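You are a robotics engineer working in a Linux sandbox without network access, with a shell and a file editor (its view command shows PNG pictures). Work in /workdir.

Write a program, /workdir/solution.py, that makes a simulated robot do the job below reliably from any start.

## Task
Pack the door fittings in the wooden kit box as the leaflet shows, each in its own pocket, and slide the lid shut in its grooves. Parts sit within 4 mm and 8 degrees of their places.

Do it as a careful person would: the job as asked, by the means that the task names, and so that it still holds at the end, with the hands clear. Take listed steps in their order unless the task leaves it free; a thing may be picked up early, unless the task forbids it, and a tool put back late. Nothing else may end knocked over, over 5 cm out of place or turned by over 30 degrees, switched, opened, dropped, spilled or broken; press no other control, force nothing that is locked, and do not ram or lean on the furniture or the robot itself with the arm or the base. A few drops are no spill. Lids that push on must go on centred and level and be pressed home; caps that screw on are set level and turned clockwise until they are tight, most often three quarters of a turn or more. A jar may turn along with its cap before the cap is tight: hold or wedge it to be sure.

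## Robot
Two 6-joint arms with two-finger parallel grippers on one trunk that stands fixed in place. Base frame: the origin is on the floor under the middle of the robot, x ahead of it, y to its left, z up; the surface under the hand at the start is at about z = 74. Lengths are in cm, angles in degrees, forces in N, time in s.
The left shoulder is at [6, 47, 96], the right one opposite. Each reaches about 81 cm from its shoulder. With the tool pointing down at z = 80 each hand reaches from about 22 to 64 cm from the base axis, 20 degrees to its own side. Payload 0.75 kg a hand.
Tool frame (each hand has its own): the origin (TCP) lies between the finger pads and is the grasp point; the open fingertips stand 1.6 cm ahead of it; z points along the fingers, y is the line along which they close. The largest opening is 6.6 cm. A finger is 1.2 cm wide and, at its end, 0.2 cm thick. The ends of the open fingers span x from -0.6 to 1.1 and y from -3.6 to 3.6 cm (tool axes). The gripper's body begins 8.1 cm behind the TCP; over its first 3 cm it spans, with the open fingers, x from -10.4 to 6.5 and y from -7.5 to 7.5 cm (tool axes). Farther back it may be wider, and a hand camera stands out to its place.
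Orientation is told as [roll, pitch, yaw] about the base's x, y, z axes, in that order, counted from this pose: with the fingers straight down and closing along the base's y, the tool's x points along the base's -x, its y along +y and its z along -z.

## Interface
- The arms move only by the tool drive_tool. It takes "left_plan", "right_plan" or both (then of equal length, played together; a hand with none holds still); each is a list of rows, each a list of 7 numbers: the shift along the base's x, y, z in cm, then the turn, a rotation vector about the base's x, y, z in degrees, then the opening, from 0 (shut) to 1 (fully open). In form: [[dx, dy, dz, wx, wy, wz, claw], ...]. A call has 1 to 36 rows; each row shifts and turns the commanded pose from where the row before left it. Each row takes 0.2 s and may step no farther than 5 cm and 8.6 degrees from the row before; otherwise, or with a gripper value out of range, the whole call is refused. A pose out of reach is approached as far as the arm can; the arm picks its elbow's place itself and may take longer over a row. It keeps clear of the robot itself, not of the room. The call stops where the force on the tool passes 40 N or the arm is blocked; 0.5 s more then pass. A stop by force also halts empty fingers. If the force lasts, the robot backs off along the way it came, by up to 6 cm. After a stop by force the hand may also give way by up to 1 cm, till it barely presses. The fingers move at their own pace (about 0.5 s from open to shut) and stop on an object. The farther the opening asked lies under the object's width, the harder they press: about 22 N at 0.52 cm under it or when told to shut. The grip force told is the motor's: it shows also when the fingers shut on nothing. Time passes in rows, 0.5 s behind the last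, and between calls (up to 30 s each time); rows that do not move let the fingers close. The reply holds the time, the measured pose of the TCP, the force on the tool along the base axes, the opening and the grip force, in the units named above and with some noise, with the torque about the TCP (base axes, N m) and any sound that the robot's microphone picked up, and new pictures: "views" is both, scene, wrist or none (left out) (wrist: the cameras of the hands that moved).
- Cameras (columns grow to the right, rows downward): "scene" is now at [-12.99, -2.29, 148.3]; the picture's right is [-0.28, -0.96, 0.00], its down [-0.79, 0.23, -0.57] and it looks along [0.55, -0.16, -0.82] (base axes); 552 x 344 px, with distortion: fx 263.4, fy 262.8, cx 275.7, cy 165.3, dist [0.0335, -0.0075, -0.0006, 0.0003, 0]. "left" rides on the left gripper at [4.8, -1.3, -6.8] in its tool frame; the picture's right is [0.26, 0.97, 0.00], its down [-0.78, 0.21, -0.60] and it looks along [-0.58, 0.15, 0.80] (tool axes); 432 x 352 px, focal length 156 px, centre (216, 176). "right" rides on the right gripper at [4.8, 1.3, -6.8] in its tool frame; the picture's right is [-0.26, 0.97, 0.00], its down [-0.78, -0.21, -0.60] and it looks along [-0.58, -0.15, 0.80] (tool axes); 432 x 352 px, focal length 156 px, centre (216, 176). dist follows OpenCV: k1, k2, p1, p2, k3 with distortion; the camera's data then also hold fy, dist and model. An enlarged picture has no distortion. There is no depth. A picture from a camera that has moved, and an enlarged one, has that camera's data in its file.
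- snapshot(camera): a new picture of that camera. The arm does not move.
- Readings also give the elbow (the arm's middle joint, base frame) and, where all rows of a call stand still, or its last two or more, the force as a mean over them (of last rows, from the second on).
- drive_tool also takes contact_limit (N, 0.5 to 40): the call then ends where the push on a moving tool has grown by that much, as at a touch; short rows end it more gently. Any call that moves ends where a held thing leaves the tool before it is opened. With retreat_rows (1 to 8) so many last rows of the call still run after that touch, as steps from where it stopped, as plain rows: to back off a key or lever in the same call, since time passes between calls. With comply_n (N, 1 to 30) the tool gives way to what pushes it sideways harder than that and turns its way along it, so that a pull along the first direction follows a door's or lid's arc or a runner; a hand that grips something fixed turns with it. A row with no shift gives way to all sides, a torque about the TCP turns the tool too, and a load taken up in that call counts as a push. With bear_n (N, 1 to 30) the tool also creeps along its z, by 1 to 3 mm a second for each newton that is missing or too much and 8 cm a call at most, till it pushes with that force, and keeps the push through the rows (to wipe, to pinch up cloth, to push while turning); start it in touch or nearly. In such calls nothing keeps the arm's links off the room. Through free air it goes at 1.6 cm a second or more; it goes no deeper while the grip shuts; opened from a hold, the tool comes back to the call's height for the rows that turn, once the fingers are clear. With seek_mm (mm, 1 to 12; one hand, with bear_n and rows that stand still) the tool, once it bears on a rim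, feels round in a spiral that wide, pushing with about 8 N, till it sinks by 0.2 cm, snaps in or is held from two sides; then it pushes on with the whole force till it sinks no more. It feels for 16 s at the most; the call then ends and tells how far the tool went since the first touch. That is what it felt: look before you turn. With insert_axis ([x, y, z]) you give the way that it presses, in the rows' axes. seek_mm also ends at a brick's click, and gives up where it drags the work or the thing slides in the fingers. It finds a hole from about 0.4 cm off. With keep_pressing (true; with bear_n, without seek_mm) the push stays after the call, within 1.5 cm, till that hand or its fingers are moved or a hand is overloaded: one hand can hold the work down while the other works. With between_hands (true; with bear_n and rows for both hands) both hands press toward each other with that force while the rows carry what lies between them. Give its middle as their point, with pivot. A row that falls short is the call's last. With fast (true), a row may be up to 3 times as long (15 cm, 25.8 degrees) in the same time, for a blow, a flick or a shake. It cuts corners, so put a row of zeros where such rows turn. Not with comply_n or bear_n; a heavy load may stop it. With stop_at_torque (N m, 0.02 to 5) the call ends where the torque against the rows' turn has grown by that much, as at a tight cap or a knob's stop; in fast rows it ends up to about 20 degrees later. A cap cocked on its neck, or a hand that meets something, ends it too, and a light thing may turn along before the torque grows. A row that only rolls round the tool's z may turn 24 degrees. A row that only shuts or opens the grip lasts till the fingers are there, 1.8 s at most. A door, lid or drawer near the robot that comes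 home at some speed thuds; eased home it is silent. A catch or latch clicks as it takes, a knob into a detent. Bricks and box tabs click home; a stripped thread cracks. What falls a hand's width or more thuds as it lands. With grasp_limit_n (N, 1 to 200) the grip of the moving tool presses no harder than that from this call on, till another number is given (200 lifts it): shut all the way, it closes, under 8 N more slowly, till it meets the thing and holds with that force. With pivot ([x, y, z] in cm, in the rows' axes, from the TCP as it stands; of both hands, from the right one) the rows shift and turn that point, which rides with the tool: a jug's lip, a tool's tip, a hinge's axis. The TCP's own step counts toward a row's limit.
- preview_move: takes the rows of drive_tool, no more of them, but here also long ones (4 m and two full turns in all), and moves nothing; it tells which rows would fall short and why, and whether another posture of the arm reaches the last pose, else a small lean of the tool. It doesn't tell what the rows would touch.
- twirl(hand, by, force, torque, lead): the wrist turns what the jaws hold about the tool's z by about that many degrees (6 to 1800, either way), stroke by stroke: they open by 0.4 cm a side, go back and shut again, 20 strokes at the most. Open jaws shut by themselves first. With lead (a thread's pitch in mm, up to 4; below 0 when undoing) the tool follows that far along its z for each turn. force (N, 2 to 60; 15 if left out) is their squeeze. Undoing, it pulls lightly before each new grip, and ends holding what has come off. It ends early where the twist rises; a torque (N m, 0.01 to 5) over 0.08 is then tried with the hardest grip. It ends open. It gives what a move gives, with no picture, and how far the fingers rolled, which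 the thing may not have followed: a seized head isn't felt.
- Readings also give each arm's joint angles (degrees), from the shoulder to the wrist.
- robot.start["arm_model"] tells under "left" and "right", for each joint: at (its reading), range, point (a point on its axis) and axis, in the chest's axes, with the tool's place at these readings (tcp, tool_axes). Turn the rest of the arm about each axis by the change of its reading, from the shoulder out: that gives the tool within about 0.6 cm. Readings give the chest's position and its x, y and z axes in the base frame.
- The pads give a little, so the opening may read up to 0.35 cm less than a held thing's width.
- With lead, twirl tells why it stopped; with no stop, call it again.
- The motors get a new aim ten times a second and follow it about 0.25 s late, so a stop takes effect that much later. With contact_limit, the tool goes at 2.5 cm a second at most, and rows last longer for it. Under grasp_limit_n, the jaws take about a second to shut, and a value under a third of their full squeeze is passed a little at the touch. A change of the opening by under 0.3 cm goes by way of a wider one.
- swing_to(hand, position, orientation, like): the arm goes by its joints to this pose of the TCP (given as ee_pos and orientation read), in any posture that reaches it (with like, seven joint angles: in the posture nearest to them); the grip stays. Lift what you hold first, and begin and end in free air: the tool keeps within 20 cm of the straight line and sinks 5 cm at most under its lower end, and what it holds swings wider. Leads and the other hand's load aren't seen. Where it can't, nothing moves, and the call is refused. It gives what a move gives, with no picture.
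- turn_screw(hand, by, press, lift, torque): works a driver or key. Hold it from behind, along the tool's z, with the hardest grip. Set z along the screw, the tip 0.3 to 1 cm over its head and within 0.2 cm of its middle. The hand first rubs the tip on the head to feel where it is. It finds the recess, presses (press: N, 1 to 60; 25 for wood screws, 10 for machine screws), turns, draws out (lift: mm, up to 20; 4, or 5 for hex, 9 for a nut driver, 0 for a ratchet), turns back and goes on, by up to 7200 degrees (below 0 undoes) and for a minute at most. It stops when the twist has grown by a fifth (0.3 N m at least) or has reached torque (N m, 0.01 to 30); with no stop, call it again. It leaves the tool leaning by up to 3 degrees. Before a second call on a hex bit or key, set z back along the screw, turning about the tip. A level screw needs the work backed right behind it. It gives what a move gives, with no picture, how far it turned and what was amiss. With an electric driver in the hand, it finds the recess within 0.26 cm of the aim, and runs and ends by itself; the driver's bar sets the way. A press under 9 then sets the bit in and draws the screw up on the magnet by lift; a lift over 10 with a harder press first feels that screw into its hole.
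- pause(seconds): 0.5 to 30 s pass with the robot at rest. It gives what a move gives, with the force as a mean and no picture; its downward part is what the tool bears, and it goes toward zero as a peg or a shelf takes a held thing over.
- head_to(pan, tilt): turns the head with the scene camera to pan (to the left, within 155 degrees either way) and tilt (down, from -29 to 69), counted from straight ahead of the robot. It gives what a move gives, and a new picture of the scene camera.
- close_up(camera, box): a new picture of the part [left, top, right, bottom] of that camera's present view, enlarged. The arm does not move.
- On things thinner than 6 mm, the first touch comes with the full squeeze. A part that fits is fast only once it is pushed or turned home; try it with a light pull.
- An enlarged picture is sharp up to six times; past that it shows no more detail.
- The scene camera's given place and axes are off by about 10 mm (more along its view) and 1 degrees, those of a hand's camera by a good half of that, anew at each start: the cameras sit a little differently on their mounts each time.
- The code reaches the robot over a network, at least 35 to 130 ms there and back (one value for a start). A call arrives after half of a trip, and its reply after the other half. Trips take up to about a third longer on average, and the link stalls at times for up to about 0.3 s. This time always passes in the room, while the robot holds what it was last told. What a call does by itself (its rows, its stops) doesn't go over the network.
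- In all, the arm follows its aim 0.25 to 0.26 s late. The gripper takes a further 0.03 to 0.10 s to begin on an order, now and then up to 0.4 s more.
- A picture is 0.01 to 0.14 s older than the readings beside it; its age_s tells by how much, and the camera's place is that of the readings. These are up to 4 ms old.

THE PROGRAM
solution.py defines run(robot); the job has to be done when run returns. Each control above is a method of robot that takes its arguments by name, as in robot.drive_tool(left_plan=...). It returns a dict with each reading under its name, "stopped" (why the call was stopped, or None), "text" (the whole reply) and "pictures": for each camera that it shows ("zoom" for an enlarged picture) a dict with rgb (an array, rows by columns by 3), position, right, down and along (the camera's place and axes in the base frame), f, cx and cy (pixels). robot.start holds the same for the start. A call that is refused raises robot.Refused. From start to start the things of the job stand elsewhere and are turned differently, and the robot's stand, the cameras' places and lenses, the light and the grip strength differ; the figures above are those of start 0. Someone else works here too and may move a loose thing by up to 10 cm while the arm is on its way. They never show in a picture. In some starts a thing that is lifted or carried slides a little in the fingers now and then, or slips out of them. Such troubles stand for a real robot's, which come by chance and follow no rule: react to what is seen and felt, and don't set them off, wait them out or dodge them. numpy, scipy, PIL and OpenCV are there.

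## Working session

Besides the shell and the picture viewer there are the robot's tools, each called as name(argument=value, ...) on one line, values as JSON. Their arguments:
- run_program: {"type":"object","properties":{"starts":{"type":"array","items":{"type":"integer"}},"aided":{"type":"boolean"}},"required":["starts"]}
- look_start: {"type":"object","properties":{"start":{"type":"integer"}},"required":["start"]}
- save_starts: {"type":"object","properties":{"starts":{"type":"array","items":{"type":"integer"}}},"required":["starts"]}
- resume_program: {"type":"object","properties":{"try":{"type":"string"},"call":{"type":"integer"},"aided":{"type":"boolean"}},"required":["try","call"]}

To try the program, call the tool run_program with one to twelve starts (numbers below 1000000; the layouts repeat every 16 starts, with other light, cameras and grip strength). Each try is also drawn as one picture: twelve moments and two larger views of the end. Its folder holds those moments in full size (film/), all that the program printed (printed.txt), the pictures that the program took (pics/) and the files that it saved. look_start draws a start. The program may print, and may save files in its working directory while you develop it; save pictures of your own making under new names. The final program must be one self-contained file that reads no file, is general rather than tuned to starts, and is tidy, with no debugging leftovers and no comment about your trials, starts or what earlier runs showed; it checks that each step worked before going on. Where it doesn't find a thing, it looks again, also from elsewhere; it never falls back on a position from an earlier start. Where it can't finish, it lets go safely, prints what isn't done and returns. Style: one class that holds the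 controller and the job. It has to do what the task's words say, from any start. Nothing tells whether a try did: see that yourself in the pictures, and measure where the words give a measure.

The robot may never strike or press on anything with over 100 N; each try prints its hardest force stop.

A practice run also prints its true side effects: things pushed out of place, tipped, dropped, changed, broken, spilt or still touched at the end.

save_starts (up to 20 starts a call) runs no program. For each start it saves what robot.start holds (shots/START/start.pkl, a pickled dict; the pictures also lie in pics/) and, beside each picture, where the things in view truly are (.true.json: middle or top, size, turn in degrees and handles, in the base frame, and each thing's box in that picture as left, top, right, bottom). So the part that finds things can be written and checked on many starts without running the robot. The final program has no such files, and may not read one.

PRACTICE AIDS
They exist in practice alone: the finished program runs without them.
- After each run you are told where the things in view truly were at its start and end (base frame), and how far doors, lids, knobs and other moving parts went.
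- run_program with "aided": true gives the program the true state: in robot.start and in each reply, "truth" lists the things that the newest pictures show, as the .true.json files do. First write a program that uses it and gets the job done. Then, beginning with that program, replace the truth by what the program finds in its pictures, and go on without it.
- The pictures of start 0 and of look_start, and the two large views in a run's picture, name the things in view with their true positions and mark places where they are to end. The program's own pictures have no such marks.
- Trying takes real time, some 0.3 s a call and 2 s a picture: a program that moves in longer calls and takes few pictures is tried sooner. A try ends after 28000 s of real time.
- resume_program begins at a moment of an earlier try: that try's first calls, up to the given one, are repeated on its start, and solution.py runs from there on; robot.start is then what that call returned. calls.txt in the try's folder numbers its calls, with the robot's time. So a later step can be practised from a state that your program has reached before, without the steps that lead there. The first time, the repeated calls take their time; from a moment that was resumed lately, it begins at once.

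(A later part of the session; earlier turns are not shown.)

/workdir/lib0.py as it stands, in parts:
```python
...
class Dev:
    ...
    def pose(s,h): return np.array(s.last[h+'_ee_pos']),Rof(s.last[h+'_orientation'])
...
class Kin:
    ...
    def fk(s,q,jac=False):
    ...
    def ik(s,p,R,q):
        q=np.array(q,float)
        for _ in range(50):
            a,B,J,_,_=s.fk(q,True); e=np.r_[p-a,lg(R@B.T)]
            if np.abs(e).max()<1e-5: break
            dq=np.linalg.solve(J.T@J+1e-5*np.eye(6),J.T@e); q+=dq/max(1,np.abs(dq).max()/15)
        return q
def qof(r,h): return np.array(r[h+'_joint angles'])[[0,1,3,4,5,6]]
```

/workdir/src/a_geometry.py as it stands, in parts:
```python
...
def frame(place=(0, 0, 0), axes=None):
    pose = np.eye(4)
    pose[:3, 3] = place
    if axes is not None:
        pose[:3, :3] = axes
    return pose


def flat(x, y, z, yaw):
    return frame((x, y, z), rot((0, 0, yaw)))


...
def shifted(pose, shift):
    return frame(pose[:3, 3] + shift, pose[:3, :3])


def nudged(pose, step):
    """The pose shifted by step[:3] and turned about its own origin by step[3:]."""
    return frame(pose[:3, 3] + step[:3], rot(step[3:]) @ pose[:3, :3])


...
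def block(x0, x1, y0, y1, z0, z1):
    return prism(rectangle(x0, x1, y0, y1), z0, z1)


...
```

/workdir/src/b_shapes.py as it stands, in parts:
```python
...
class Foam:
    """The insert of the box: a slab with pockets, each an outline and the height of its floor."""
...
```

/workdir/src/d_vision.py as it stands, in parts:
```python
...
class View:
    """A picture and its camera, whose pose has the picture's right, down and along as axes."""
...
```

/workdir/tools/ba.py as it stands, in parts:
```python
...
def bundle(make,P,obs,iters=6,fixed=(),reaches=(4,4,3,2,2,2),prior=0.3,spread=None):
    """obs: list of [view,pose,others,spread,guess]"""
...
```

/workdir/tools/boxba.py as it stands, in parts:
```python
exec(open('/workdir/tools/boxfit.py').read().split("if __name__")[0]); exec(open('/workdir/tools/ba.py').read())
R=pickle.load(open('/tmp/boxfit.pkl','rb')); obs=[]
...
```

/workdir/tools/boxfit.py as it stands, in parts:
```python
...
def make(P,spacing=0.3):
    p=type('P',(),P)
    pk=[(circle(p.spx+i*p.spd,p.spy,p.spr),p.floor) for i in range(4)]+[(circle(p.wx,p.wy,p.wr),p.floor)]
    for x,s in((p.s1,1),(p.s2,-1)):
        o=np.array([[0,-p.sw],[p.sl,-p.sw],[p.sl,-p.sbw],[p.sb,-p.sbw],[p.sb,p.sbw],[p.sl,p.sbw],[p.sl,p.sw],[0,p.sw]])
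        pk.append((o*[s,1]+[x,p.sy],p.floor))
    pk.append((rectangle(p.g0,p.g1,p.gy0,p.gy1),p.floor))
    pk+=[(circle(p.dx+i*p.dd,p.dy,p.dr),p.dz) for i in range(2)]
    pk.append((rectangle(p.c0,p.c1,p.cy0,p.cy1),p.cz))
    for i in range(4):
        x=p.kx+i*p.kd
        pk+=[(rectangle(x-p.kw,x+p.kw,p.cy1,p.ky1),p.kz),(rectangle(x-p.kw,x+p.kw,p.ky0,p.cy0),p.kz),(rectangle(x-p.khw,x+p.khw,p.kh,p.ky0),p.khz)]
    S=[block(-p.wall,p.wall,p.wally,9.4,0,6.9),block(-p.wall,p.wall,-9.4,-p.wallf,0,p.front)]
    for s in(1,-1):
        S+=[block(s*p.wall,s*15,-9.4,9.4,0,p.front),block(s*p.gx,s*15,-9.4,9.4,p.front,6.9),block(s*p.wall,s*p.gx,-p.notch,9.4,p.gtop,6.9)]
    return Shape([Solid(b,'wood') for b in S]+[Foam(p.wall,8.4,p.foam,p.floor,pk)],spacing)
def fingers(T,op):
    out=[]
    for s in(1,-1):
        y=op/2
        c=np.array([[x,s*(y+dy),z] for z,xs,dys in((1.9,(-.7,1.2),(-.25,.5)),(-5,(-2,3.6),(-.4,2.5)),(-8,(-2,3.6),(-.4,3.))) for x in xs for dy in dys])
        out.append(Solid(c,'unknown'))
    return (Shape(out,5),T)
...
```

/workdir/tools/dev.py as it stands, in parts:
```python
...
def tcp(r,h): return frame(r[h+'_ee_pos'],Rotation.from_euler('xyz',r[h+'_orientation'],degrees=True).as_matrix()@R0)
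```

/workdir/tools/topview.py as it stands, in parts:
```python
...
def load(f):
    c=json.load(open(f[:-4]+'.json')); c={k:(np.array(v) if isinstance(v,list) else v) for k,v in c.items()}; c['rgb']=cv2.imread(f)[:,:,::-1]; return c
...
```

View /tmp/a.png

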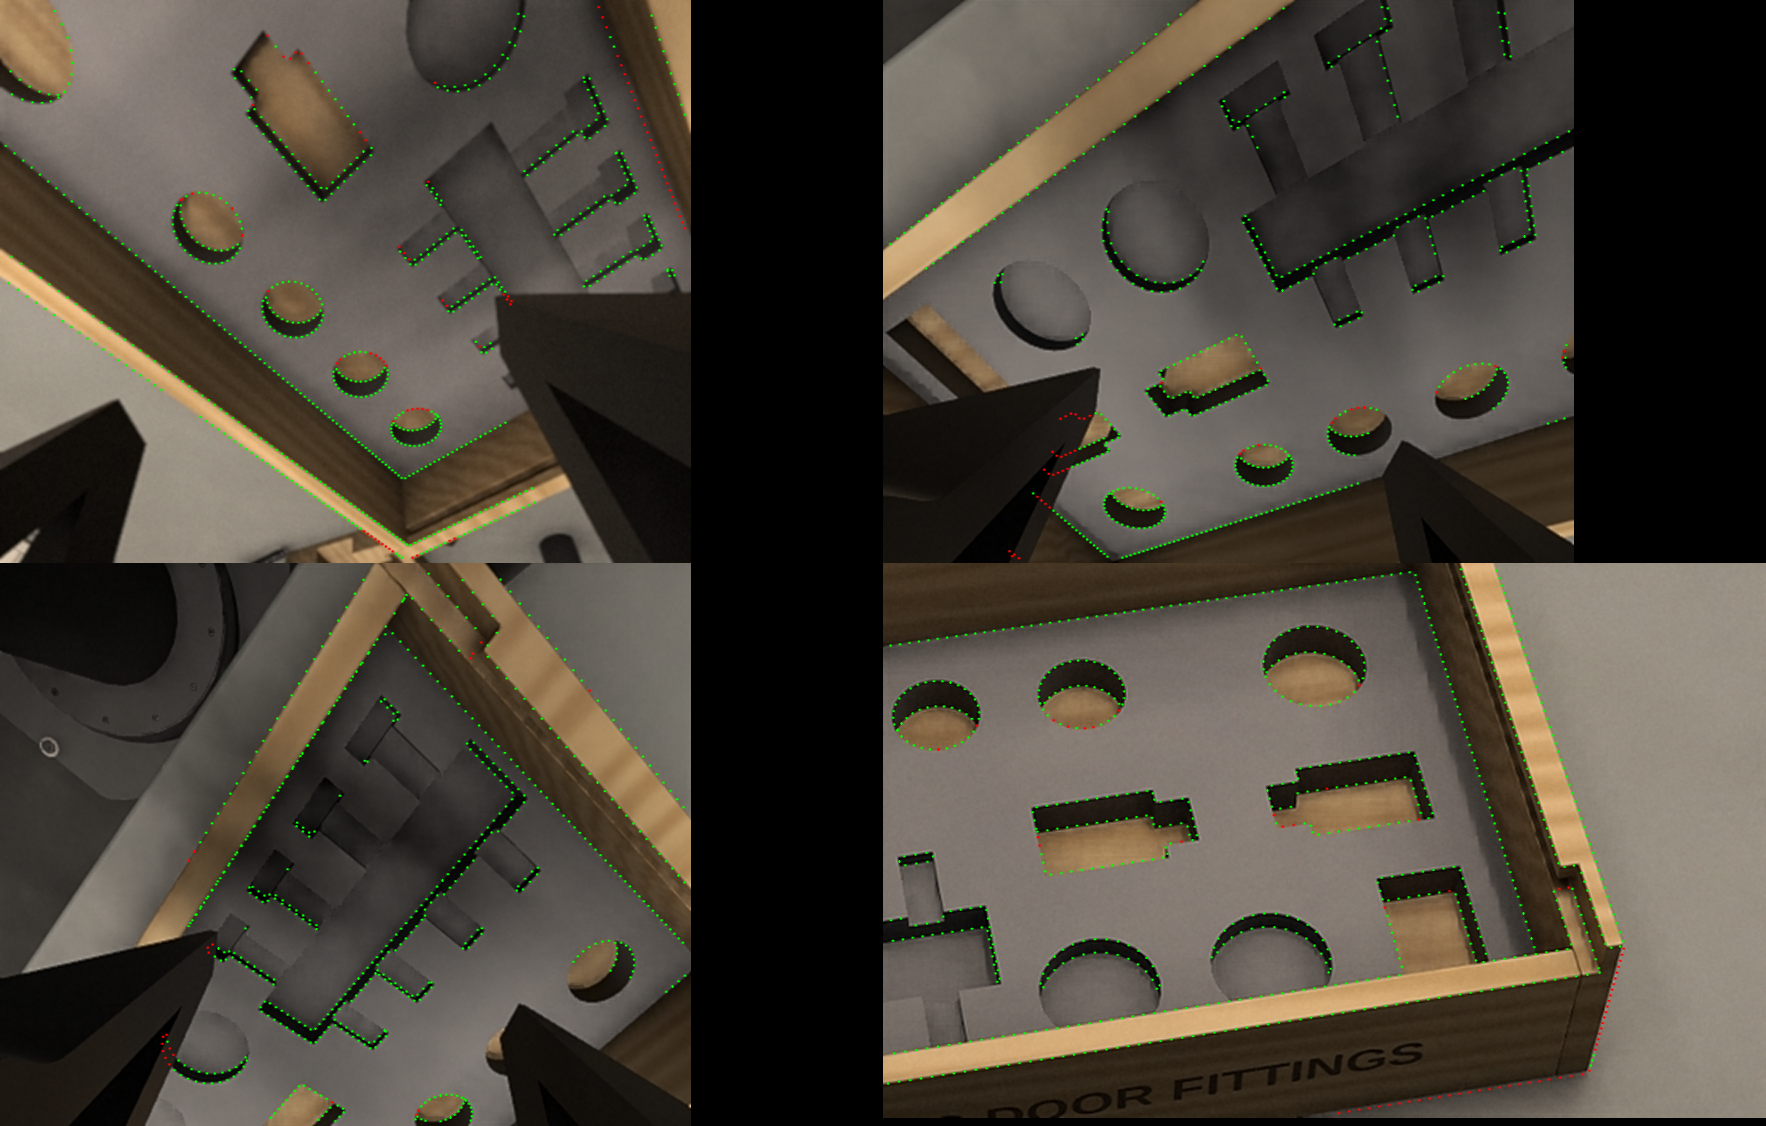

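```bash
cd /workdir; python3 - <<'EOF'
s=open('tools/boxfit.py').read()
s=s.replace("""S=[block(-p.wall,p.wall,p.wally,9.4,0,6.9),block(-p.wall,p.wall,-9.4,-p.wallf,0,p.front)]""","""S=[block(-p.wall,p.wall,p.wally,p.oy,0,p.H),block(-p.wall,p.wall,-p.oy,-p.wally,0,p.front)]""")
s=s.replace("""S+=[block(s*p.wall,s*15,-9.4,9.4,0,p.front),block(s*p.gx,s*15,-9.4,9.4,p.front,6.9),block(s*p.wall,s*p.gx,-p.notch,9.4,p.gtop,6.9)]""","""S+=[block(s*p.wall,s*p.ox,-p.oy,p.oy,0,p.front),block(s*p.gx,s*p.ox,-p.oy,p.oy,p.front,p.H),block(s*p.wall,s*p.gx,-p.notch,p.oy,p.front,p.H)]""")
s=s.replace("Foam(p.wall,8.4,","Foam(p.wall,p.wally,")
open('tools/boxfit.py','w').write(s)
EOF
cat > tools/boxba2.py <<'EOF'
exec(open('/workdir/tools/boxfit.py').read().split("if __name__")[0]); exec(open('/workdir/tools/ba.py').read())
P,R=pickle.load(open('/workdir/tools/boxba.pkl','rb')); obs=[]
for tag,pic,last,T in R:
    h='left' if tag.startswith('left') else 'right'
    v=View(pic); T=shifted(T,0.005*(T[:3,3]-v.pose[:3,3]))
    obs.append([v,T,[] if tag.startswith('scene') else [fingers(tcp(last,h),6.6)],[9]*6,T])
P={k:v*1.005 for k,v in P.items() if k not in('gtop','wallf')}; P.update(ox=15.,oy=9.4,H=6.9,spd=4.6)
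P=bundle(make,P,obs,12,reaches=(3,3,2),fixed=('spd',))
pickle.dump((P,[(r[0],r[1],r[2],o[1]) for r,o in zip(R,obs)]),open('/workdir/tools/boxba2.pkl','wb'))
EOF
python3 tools/boxba2.py | tail -3
```

```text
11 53195 0.183 0.002
{'wall': 14.018, 'wally': 8.522, 'front': 5.487, 'notch': 6.613, 'gx': 14.546, 'foam': 1.946, 'floor': 0.658, 'spx': -11.203, 'spd': 4.6, 'spy': 5.497, 'spr': 1.354, 'wx': 9.999, 'wy': 5.292, 'wr': 1.602, 's1': 0.331, 's2': 12.266, 'sy': 0.191, 'sl': 3.733, 'sb': 4.747, 'sw': 1.263, 'sbw': 0.784, 'g0': 10.037, 'g1': 12.568, 'gy0': -7.486, 'gy1': -2.949, 'dx': 1.195, 'dd': 5.103, 'dy': -5.312, 'dr': 1.76, 'dz': 1.207, 'c0': -13.59, 'c1': -1.618, 'cy0': -4.592, 'cy1': -1.829, 'cz': 0.815, 'kx': -11.809, 'kd': 2.801, 'kw': 0.516, 'ky1': 0.378, 'ky0': -6.754, 'kh': -7.541, 'khw': 0.878, 'kz': 1.475, 'khz': 1.072, 'ox': 15.03, 'oy': 9.43, 'H': 6.775}
weak {'front': 0.014, 'foam': 0.013, 'floor': 0.013, 'dz': 0.016, 'cz': 0.015, 'kz': 0.014, 'khz': 0.017, 'H': 0.013}
```

```bash
cd /workdir
cat > tools/kinfit.py <<'EOF'
exec(open('/workdir/tools/dev.py').read())
import lib0
from scipy.optimize import least_squares
P,R=pickle.load(open('/workdir/tools/boxba2.pkl','rb'))
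st=pickle.load(open('/workdir/shots/0/start.pkl','rb'))
for h in('right','left'):
    K=lib0.Kin(st,h); D=[]
    for tag,pic,last,T in R:
        if tag!=h: continue
        T=T@frame((0,0,-0.14)); v=View(pic); Tt=tcp(last,h); q=K.ik(Tt[:3,3],Tt[:3,:3],lib0.qof(last,h))
        D.append((q,Tt,inv(Tt)@v.told,inv(T)@v.told))
    print(h,D[0][2][:3,3],D[5][2][:3,3])
    def res(x,mode,raw=False):
        B=flat(37.1+x[0],-4.4+x[1],74,-86+x[2]); out=[]
        for q,Tt,M,Cb in D:
            p,Rr,J,A,Pt=K.fk(q,True); dq=x[3:9].copy()
            # gravity torque features
            lever=lambda j,c: np.cross(c-Pt[j],[0,0,-1])@A[j]/30
            hand=(Pt[4]+p)/2
            if mode>=1:
                dq[1]+=x[15]*(lever(1,Pt[2])*.8+lever(1,hand)); dq[2]+=x[16]*lever(2,hand); dq[3]+=x[17]*lever(3,hand)*3; dq[4]+=x[18]*lever(4,hand)*3
            if mode==-1: dq*=0
            p,Rr=K.fk(q+dq); Mm=nudged(M,x[9:15]); C=frame(p,Rr)@Mm
            g=gap(B@Cb@inv(Mm),C@inv(Mm)); out.append(g if raw else g/[.03,.03,.03,.15,.15,.1])
        if raw: return np.array(out)
        return np.r_[np.ravel(out),x[:3]/[.05,.05,.3],x[3:9]/2,x[9:12]/.5,x[12:15]/.6,x[15:]/1]
    for mode in(-1,0,1):
        s=least_squares(res,np.zeros(19),args=(mode,)); r=res(s.x,mode,True)
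        print(mode,s.x[:3],s.x[3:9],s.x[9:15],s.x[15:],'rms',r.std(0))
    # residuals in joint space
    for (q,Tt,M,Cb),g in zip(D,r):
        J=K.fk(q,True)[2]; print(q.round(0),g,np.linalg.solve(J,g))
EOF
python3 tools/kinfit.py | cut -c1-150
```

```text
right [ 4.81  1.21 -6.85] [ 4.71  1.32 -6.82]
-1 [-0.09  0.    0.4 ] [ 0.  0. -0. -0.  0. -0.] [-0.91  0.28  0.43 -0.25  0.73 -1.35] [0. 0. 0. 0.] rms [0.04 0.02 0.03 0.2  0.14 0.09]
0 [-0.04 -0.07  0.35] [-0.32  0.09 -0.08  0.59  0.15 -1.6 ] [-0.94  0.38  0.4  -0.09  0.71 -0.21] [0. 0. 0. 0.] rms [0.04 0.03 0.02 0.08 0.12 0.05]
1 [-0.05 -0.08  0.33] [-0.32 -0.02  0.24  0.59  0.15 -1.58] [-0.94  0.38  0.41 -0.09  0.71 -0.22] [ 0.03 -0.28  0.1  -0.05] rms [0.04 0.03 0.03 0.09 0
[ 46.  16. 108.  -4.  41.  27.] [-0.   -0.    0.01 -0.11  0.1   0.  ] [ 0.01  0.05 -0.13  0.01  0.23 -0.01]
[ 47.  22.  92.  -0.  66. 142.] [ 0.01 -0.04 -0.03  0.17  0.11  0.01] [-0.14 -0.05  0.14  0.22 -0.14 -0.24]
[47. 26. 87. -3. 56. 26.] [ 0.02  0.05  0.01 -0.25  0.09 -0.01] [ 0.07  0.22 -0.42 -0.12  0.45  0.11]
[54. 41. 60. -3. 85. 72.] [-0.03  0.    0.01 -0.03 -0.17  0.02] [ 0.08 -0.1   0.17 -0.15 -0.14  0.1 ]
[ 49.  26.  85.   1.  52. -56.] [ 0.03  0.03 -0.04  0.    0.09  0.01] [-0.03  0.13 -0.15  0.1   0.08 -0.08]
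[  46.   38.   68.    3.   82. -142.] [-0.03  0.01  0.04 -0.   -0.09  0.04] [ 0.06 -0.1   0.09 -0.06 -0.06  0.04]
[ 53.  29.  79.  -1.  62. -12.] [ 0.06 -0.    0.02  0.03  0.18  0.03] [-0.13  0.1  -0.22  0.22  0.2  -0.23]
[ 50.  49.  43.  -1.  90. 131.] [ 0.06  0.02 -0.    0.02  0.09 -0.03] [-0.07  0.23 -0.43  0.09  0.24 -0.04]
[ 44.  25.  84.   0.  73. -41.] [-0.03 -0.04 -0.02  0.05 -0.04  0.02] [-0.02 -0.12  0.23  0.   -0.18 -0.04]
[ 48.  31.  71.   2.  83. -97.] [ 0.03 -0.06  0.    0.15  0.02  0.  ] [-0.12 -0.12  0.2   0.11 -0.17 -0.15]
[46. 22. 96. -4. 51. 41.] [-0.03  0.01  0.   -0.11  0.02 -0.  ] [ 0.07  0.03 -0.07 -0.09  0.13  0.1 ]
[ 52.   7. 107.  -3.  53.  11.] [-0.01 -0.03  0.03 -0.02  0.14  0.01] [-0.06 -0.03 -0.03  0.14  0.15 -0.14]
[ 56.  28.  79.   0.  63. -40.] [-0.01  0.03  0.   -0.06  0.05  0.05] [ 0.03  0.08 -0.15  0.01  0.14 -0.03]
[  53.   24.   85.    3.   62. -141.] [-0.01  0.01 -0.04 -0.01  0.04  0.03] [ 0.    0.05 -0.    0.04 -0.01 -0.04]
[54. 22. 86. -1. 72. -9.] [ 0.06 -0.    0.02 -0.01  0.17 -0.05] [-0.12  0.12 -0.23  0.15  0.22 -0.11]
[  52.   10.  102.    4.   58. -119.] [-0.02 -0.03 -0.02  0.05 -0.01  0.  ] [-0.02 -0.08  0.15  0.04 -0.12 -0.04]
[ 50.  37.  60.   0.  86. -40.] [ 0.07 -0.02 -0.01  0.06  0.15  0.02] [-0.13  0.13 -0.2   0.15  0.13 -0.16]
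[ 53.  20. 100.  -3.  61.  58.] [-0.07  0.    0.07  0.13 -0.32  0.04] [ 0.16 -0.29  0.33 -0.2  -0.32  0.24]
[51. 47. 49. -2. 93. 29.] [-0.03 -0.01  0.    0.05 -0.19  0.04] [ 0.06 -0.25  0.44 -0.11 -0.35  0.05]
[ 53.  35.  68.   2.  77. -69.] [-0.06  0.05  0.01 -0.02 -0.15 -0.18] [ 0.14 -0.05  0.07 -0.14 -0.1   0.35]
[ 48.  27.  79.   0.  68. -37.] [ 0.03  0.02 -0.05 -0.01  0.08 -0.04] [-0.03  0.14 -0.14  0.06  0.06 -0.01]
[ 52.  20. 100.  -4.  47.  81.] [-0.02  0.03  0.   -0.07  0.01  0.05] [ 0.05  0.04 -0.08 -0.03  0.1   0.01]
left [ 4.64 -1.21 -6.77] [ 4.65 -1.23 -6.76]
-1 [0.02 0.05 0.38] [-0. -0. -0.  0. -0.  0.] [ 0.9  -0.58 -0.94 -0.92  0.81  2.36] [0. 0. 0. 0.] rms [0.06 0.05 0.04 0.57 0.64 0.29]
0 [-0.05  0.05  0.57] [ 0.72  0.14 -0.31 -1.91  0.52 -0.8 ] [ 0.91 -0.69 -0.89 -0.02  0.36  0.09] [0. 0. 0. 0.] rms [0.03 0.02 0.04 0.07 0.12 0.05]
1 [-0.05  0.06  0.57] [ 0.72  0.04 -0.02 -1.91  0.5  -0.8 ] [ 0.91 -0.69 -0.91 -0.02  0.36  0.09] [ 0.04 -0.27  0.06 -0.12] rms [0.03 0.02 0.04 0.07 0
[61. 45. 59. -0. 68. 24.] [-0.04 -0.04 -0.    0.04 -0.16 -0.01] [ 0.11  0.01  0.   -0.18 -0.05  0.15]
[ 60.  36.  71.  -0.  66. -13.] [ 0.01 -0.02  0.01 -0.03  0.08  0.04] [-0.03  0.04 -0.09  0.09  0.06 -0.02]
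[52. 36. 66. -0. 79. -6.] [ 0.05  0.04 -0.03 -0.08  0.23 -0.01] [-0.15  0.08 -0.07  0.23  0.08 -0.22]
[ 59.  49.  52.   0.  73. -56.] [-0.02  0.   -0.03 -0.12 -0.09 -0.02] [ 0.02 -0.16  0.37 -0.02 -0.36 -0.  ]
[57. 32. 74. -0. 68. 35.] [-0.07  0.01 -0.04  0.04 -0.17 -0.06] [ 0.12 -0.11  0.27 -0.19 -0.22  0.12]
[52. 38. 60. -0. 75.  0.] [ 0.05  0.04 -0.03  0.03  0.11  0.02] [-0.09  0.08 -0.09  0.08  0.1  -0.08]
[60. 44. 61.  0. 82.  0.] [-0.03 -0.03  0.03  0.    0.02  0.05] [ 0.03  0.03 -0.12  0.03  0.1   0.08]
[  54.   48.   46.    0.   80. -106.] [ 0.03 -0.02  0.01  0.04  0.11  0.03] [-0.03  0.21 -0.43  0.06  0.32 -0.01]
[ 52.  47.  57.   0.  66. -45.] [-0.02 -0.02 -0.03  0.05  0.02  0.02] [ 0.03  0.07 -0.08 -0.02  0.06  0.06]
[ 55.  49.  50.  -0.  72. 102.] [ 0.01 -0.01 -0.04  0.1   0.02  0.02] [ 0.02  0.17 -0.25 -0.05  0.17  0.05]
[53. 26. 86.  0. 61.  2.] [ 0.02  0.03  0.01 -0.05  0.15 -0.11] [-0.11  0.01 -0.04  0.2   0.09 -0.3 ]
[ 58.  48.  42.  -0.  96. 146.] [ 0.04  0.05 -0.   -0.07  0.06  0.04] [-0.1  -0.12  0.23  0.09 -0.14 -0.06]
[ 54.  48.  48.  -0.  80. -14.] [ 0.03  0.   -0.01 -0.02  0.01  0.07] [-0.03  0.04 -0.04  0.02 -0.01  0.04]
[ 59.  46.  56.   0.  65. -64.] [ 0.   -0.    0.01 -0.07  0.03 -0.01] [-0.02 -0.04  0.06  0.07 -0.06 -0.05]
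[ 53.  41.  68.   0.  59. -58.] [-0.02  0.    0.01  0.08 -0.03 -0.04] [ 0.04 -0.01 -0.01 -0.08  0.07  0.03]
[53. 24. 95. -0. 49. 32.] [ 0.    0.   -0.    0.15  0.27  0.01] [-0.06  0.14 -0.27  0.18  0.41 -0.14]
[ 51.  39.  68.   0.  64. -57.] [ 0.01 -0.01  0.07 -0.04 -0.05 -0.02] [ 0.   -0.06 -0.04 -0.02  0.03 -0.01]
[ 57.  48.  50.   0.  84. -83.] [ 0.01  0.    0.   -0.1   0.08  0.03] [-0.05 -0.02  0.02  0.12 -0.04 -0.04]
[56. 44. 54. -0. 79. 43.] [-0.01 -0.02 -0.02  0.14 -0.14  0.04] [ 0.09  0.07 -0.08 -0.2   0.05  0.16]
[ 52.  39.  70.   0.  62. -75.] [-0.01 -0.02  0.13  0.11 -0.11  0.  ] [ 0.08 -0.06 -0.14 -0.18  0.22  0.15]
[56. 21. 95. -0. 55.  4.] [-0.03  0.02 -0.02 -0.02  0.09 -0.1 ] [-0.02 -0.03  0.07  0.13 -0.02 -0.18]
[58. 49. 53. -0. 65. 21.] [-0.   -0.02 -0.01 -0.03 -0.05  0.01] [ 0.02  0.02 -0.01 -0.04 -0.06  0.05]
```

```bash
cd /workdir; ls -la . src tools runs
```

```text
.:
total 48
drwxr-xr-x  9 agent agent 4096 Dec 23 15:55 .
drwxr-xr-x 22 root  root  4096 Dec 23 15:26 ..
drwxr-xr-x  2 agent agent 4096 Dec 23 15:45 __pycache__
-rw-r--r--  1 agent agent 3170 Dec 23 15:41 lib0.py
drwxr-xr-x  2 agent agent 4096 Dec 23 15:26 pics
drwxr-xr-x 14 agent agent 4096 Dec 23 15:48 runs
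drwxr-xr-x 18 agent agent 4096 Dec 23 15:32 shots
-rw-r--r--  1 agent agent 1410 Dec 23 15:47 solution.py
drwxr-xr-x  2 agent agent 4096 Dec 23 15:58 src
drwxr-xr-x  3 agent agent 4096 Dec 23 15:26 start0
drwxr-xr-x  2 agent agent 4096 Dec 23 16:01 tools

runs:
total 56
drwxr-xr-x 14 agent agent 4096 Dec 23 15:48 .
drwxr-xr-x  9 agent agent 4096 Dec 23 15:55 ..
drwxr-xr-x  4 agent agent 4096 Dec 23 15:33 002_start0
drwxr-xr-x  4 agent agent 4096 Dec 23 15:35 003_start0
drwxr-xr-x  4 agent agent 4096 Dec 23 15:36 003_start1
drwxr-xr-x  4 agent agent 4096 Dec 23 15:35 003_start2
drwxr-xr-x  4 agent agent 4096 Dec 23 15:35 003_start3
drwxr-xr-x  4 agent agent 4096 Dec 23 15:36 003_start4
drwxr-xr-x  4 agent agent 4096 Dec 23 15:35 003_start5
drwxr-xr-x  4 agent agent 4096 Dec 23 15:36 003_start6
drwxr-xr-x  4 agent agent 4096 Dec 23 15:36 003_start7
drwxr-xr-x  4 agent agent 4096 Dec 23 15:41 004_start0
drwxr-xr-x  4 agent agent 4096 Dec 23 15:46 005_start0
drwxr-xr-x  4 agent agent 4096 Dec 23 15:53 006_start0

src:
total 32
drwxr-xr-x 2 agent agent  4096 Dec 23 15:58 .
drwxr-xr-x 9 agent agent  4096 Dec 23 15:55 ..
-rw-r--r-- 1 agent agent  3007 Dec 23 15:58 a_geometry.py
-rw-r--r-- 1 agent agent  5318 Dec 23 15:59 b_shapes.py
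-rw-r--r-- 1 agent agent 10865 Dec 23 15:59 d_vision.py

tools:
total 57316
drwxr-xr-x 2 agent agent     4096 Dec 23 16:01 .
drwxr-xr-x 9 agent agent     4096 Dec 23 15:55 ..
-rw-r--r-- 1 agent agent     1611 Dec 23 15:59 ba.py
-rw-r--r-- 1 agent agent 29321530 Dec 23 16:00 boxba.pkl
-rw-r--r-- 1 agent agent      688 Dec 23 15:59 boxba.py
-rw-r--r-- 1 agent agent 29321538 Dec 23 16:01 boxba2.pkl
-rw-r--r-- 1 agent agent      663 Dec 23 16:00 boxba2.py
-rw-r--r-- 1 agent agent     2934 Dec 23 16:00 boxfit.py
-rw-r--r-- 1 agent agent     1401 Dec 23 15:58 dev.py
-rw-r--r-- 1 agent agent     1630 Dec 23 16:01 kinfit.py
-rw-r--r-- 1 agent agent      647 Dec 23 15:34 mont.py
-rw-r--r-- 1 agent agent     1955 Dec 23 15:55 pnp0.py
-rw-r--r-- 1 agent agent     1321 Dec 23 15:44 topview.py
```

```bash
cd /workdir; cat src/a_geometry.py src/b_shapes.py
```

```text
"""Packs the door fittings into the kit box as the leaflet shows and slides the lid shut.

Lengths are in cm and angles in degrees. Poses are 4 x 4 matrices.
"""
import cv2
import numpy as np
from scipy import ndimage
from scipy.spatial import ConvexHull
from scipy.spatial.transform import Rotation

TABLE_Z = 74.0
UP = np.array([0.0, 0.0, 1.0])


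# ---------------------------------------------------------------- geometry

def rot(vector):
    return Rotation.from_rotvec(np.radians(vector)).as_matrix()


def rotvec(matrix):
    return np.degrees(Rotation.from_matrix(matrix[:3, :3]).as_rotvec())


def frame(place=(0, 0, 0), axes=None):
    pose = np.eye(4)
    pose[:3, 3] = place
    if axes is not None:
        pose[:3, :3] = axes
    return pose


def flat(x, y, z, yaw):
    return frame((x, y, z), rot((0, 0, yaw)))


def inv(pose):
    return frame(-pose[:3, :3].T @ pose[:3, 3], pose[:3, :3].T)


def carry(pose, points):
    return np.asarray(points, float) @ pose[:3, :3].T + pose[:3, 3]


def shifted(pose, shift):
    return frame(pose[:3, 3] + shift, pose[:3, :3])


def nudged(pose, step):
    """The pose shifted by step[:3] and turned about its own origin by step[3:]."""
    return frame(pose[:3, 3] + step[:3], rot(step[3:]) @ pose[:3, :3])


def gap(goal, pose):
    """The step that nudges pose onto goal."""
    return np.r_[goal[:3, 3] - pose[:3, 3], rotvec(goal[:3, :3] @ pose[:3, :3].T)]


def heading(vector):
    return np.degrees(np.arctan2(vector[1], vector[0]))


def yaw_of(pose):
    return heading(pose[:3, 0])


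def angle_between(a, b):
    return np.degrees(np.arccos(np.clip(np.dot(a, b) / norm(a) / norm(b), -1, 1)))


def wrap(angle, period=360.0):
    return (angle + period / 2) % period - period / 2


def norm(vectors):
    return np.linalg.norm(vectors, axis=-1)


def unit(vectors):
    return vectors / np.maximum(norm(vectors), 1e-9)[..., None]


def circle(x, y, radius, corners=32, phase=0.0):
    turn = np.radians(phase) + np.arange(corners) * 2 * np.pi / corners
    return np.c_[x + radius * np.cos(turn), y + radius * np.sin(turn)]


def rectangle(x0, x1, y0, y1):
    return np.array([[x0, y0], [x1, y0], [x1, y1], [x0, y1]], float)


def prism(outline, z0, z1):
    return np.vstack([np.c_[outline, np.full(len(outline), z)] for z in (z0, z1)])


def block(x0, x1, y0, y1, z0, z1):
    return prism(rectangle(x0, x1, y0, y1), z0, z1)


def turned(profile, corners=24, phase=0.0):
    """Corners of a round piece about z, from pairs of (z, radius)."""
    return np.vstack([np.c_[circle(0, 0, r, corners, phase), np.full(corners, z)] for z, r in profile])


def dotted(segments, spacing):
    """Points spread along line segments, and the direction at each."""
    points, ways = [], []
    for a, b in segments:
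        count = max(1, int(round(norm(b - a) / spacing)))
        points.append(a + np.outer((np.arange(count) + 0.5) / count, b - a))
        ways.append(np.tile(unit(b - a), (count, 1)))
    return np.vstack(points), np.vstack(ways)


# ---------------------------------------------------------------- shapes of the things

# Brightness and warmth (red less blue) of upper faces, the table being (1, 0).
LOOKS = {'table': (1.0, 0.0), 'wood': (1.25, 0.72), 'foam': (0.88, -0.08), 'black': (0.3, 0.0),
         'white': (1.75, 0.15), 'yellow': (0.95, 1.3), 'red': (0.5, 0.65), 'metal': (1.3, 0.0),
         'walnut': (0.6, 0.35), 'finger': (0.15, 0.02), 'unknown': (np.nan, np.nan)}
SIDE_SHADE = 0.45


class Solid:
    """A convex piece of one material."""

    def __init__(self, corners, look):
        hull = ConvexHull(corners)
        self.corners = corners[hull.vertices]
        self.planes = np.unique(hull.equations.round(6), axis=0)
        self.look = np.array(LOOKS[look])
        self.middle = (corners.min(0) + corners.max(0)) / 2
        self.radius = norm(corners - self.middle).max()
        self.segments = []
        for face, near in enumerate(hull.neighbors):
            for k, other in enumerate(near):
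                if other > face and hull.equations[face, :3] @ hull.equations[other, :3] < 0.9995:
                    self.segments.append(corners[np.delete(hull.simplices[face], k)])

    def cast(self, origin, rays, up):
        """Distance to the solid along each ray, and its look there."""
        depth, look = np.full(len(rays), np.inf), np.zeros((len(rays), 2))
        to_middle = self.middle - origin
        near = np.flatnonzero(to_middle @ to_middle - (rays @ to_middle) ** 2 < self.radius ** 2)
        if len(near):
            slope = rays[near] @ self.planes[:, :3].T
            slope[np.abs(slope) < 1e-9] = 1e-9
            reach = -(self.planes[:, :3] @ origin + self.planes[:, 3]) / slope
            entry = np.where(slope < 0, reach, -np.inf)
            first, last = entry.max(1), np.where(slope > 0, reach, np.inf).min(1)
            depth[near] = np.where((first < last) & (last > 0), np.maximum(first, 0), np.inf)
            facing = np.clip(self.planes[entry.argmax(1), :3] @ up, 0, 1)
            look[near] = np.outer(SIDE_SHADE + (1 - SIDE_SHADE) * facing, self.look)
        return depth, look


class Foam:
    """The insert of the box: a slab with pockets, each an outline and the height of its floor."""
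    CELL = 0.015

    def __init__(self, half_x, half_y, top, bottom, pockets):
        self.half, self.top, self.bottom = np.array([half_x, half_y]), top, bottom
        self.floors = np.full((int(2 * half_y / self.CELL), int(2 * half_x / self.CELL)), top, np.float32)
        self.segments = []
        for outline, floor in sorted(pockets, key=lambda pocket: -pocket[1]):
            cells = np.round(((outline + self.half) / self.CELL - 0.5) * 16).astype(np.int32)
            cv2.fillPoly(self.floors, [cells], floor, shift=4)
        for outline, z in [(o, z) for o, floor in pockets for z in (top, floor)] + [
                (rectangle(-half_x, half_x, -half_y, half_y), top)]:
            ring = np.c_[outline, np.full(len(outline), z)]
            self.segments += list(zip(ring, np.roll(ring, -1, 0)))

    def floor_at(self, points):
        cells = ((points[..., :2] + self.half) / self.CELL).astype(int)
        rows, columns = self.floors.shape
        return self.floors[np.clip(cells[..., 1], 0, rows - 1), np.clip(cells[..., 0], 0, columns - 1)]

    def cast(self, origin, rays, up):
        fall = np.maximum(-rays[:, 2], 1e-6)
        entry = (origin[2] - self.top) / fall
        over = (np.abs(origin[:2] + rays[:, :2] * entry[:, None]) < self.half).all(1)
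        depth, look = np.where(over, entry, np.inf), np.tile(LOOKS['foam'], (len(rays), 1))
        sunk = np.flatnonzero(over)
        sunk = sunk[self.floor_at(origin + rays[sunk] * entry[sunk, None]) < self.top - 0.01]
        if len(sunk):
            heights = np.linspace(self.top, self.bottom - 0.01, 41)
            reach = (origin[2] - heights) / fall[sunk, None]
            floors = self.floor_at(origin + rays[sunk, None] * reach[..., None])
            step, each = np.maximum((heights < floors).argmax(1), 1), np.arange(len(sunk))
            wall = floors[each, step] > floors[each, step - 1] + 0.01
            depth[sunk] = reach[each, step]
            look[sunk] *= np.where(wall, 0.35, 0.9)[:, None]
            look[sunk[~wall & (floors[each, step] < self.bottom + 0.01)]] = 0.85 * np.array(LOOKS['wood'])
        return depth, look


class Shape:
    """A rigid thing made of pieces, with points along its edges to be matched in pictures."""

    def __init__(self, pieces, spacing, bare=()):
        self.pieces = list(pieces) + list(bare)
        self.points, self.ways = dotted([s for piece in pieces for s in piece.segments], spacing)
        self.corners = np.vstack([piece.corners for piece in pieces if isinstance(piece, Solid)])


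def cast(scene, origin, rays):
    """What rays from one point meet first in a scene, a list of (shape, pose)."""
    depth, look = np.full(len(rays), np.inf), np.tile(LOOKS['table'], (len(rays), 1))
    for shape, pose in scene:
        own_origin, own_rays = carry(inv(pose), origin), rays @ pose[:3, :3]
        for piece in shape.pieces:
            reach, seen = piece.cast(own_origin, own_rays, pose[2, :3])
            nearer = reach < depth
            depth[nearer], look[nearer] = reach[nearer], seen[nearer]
    return depth, look
```

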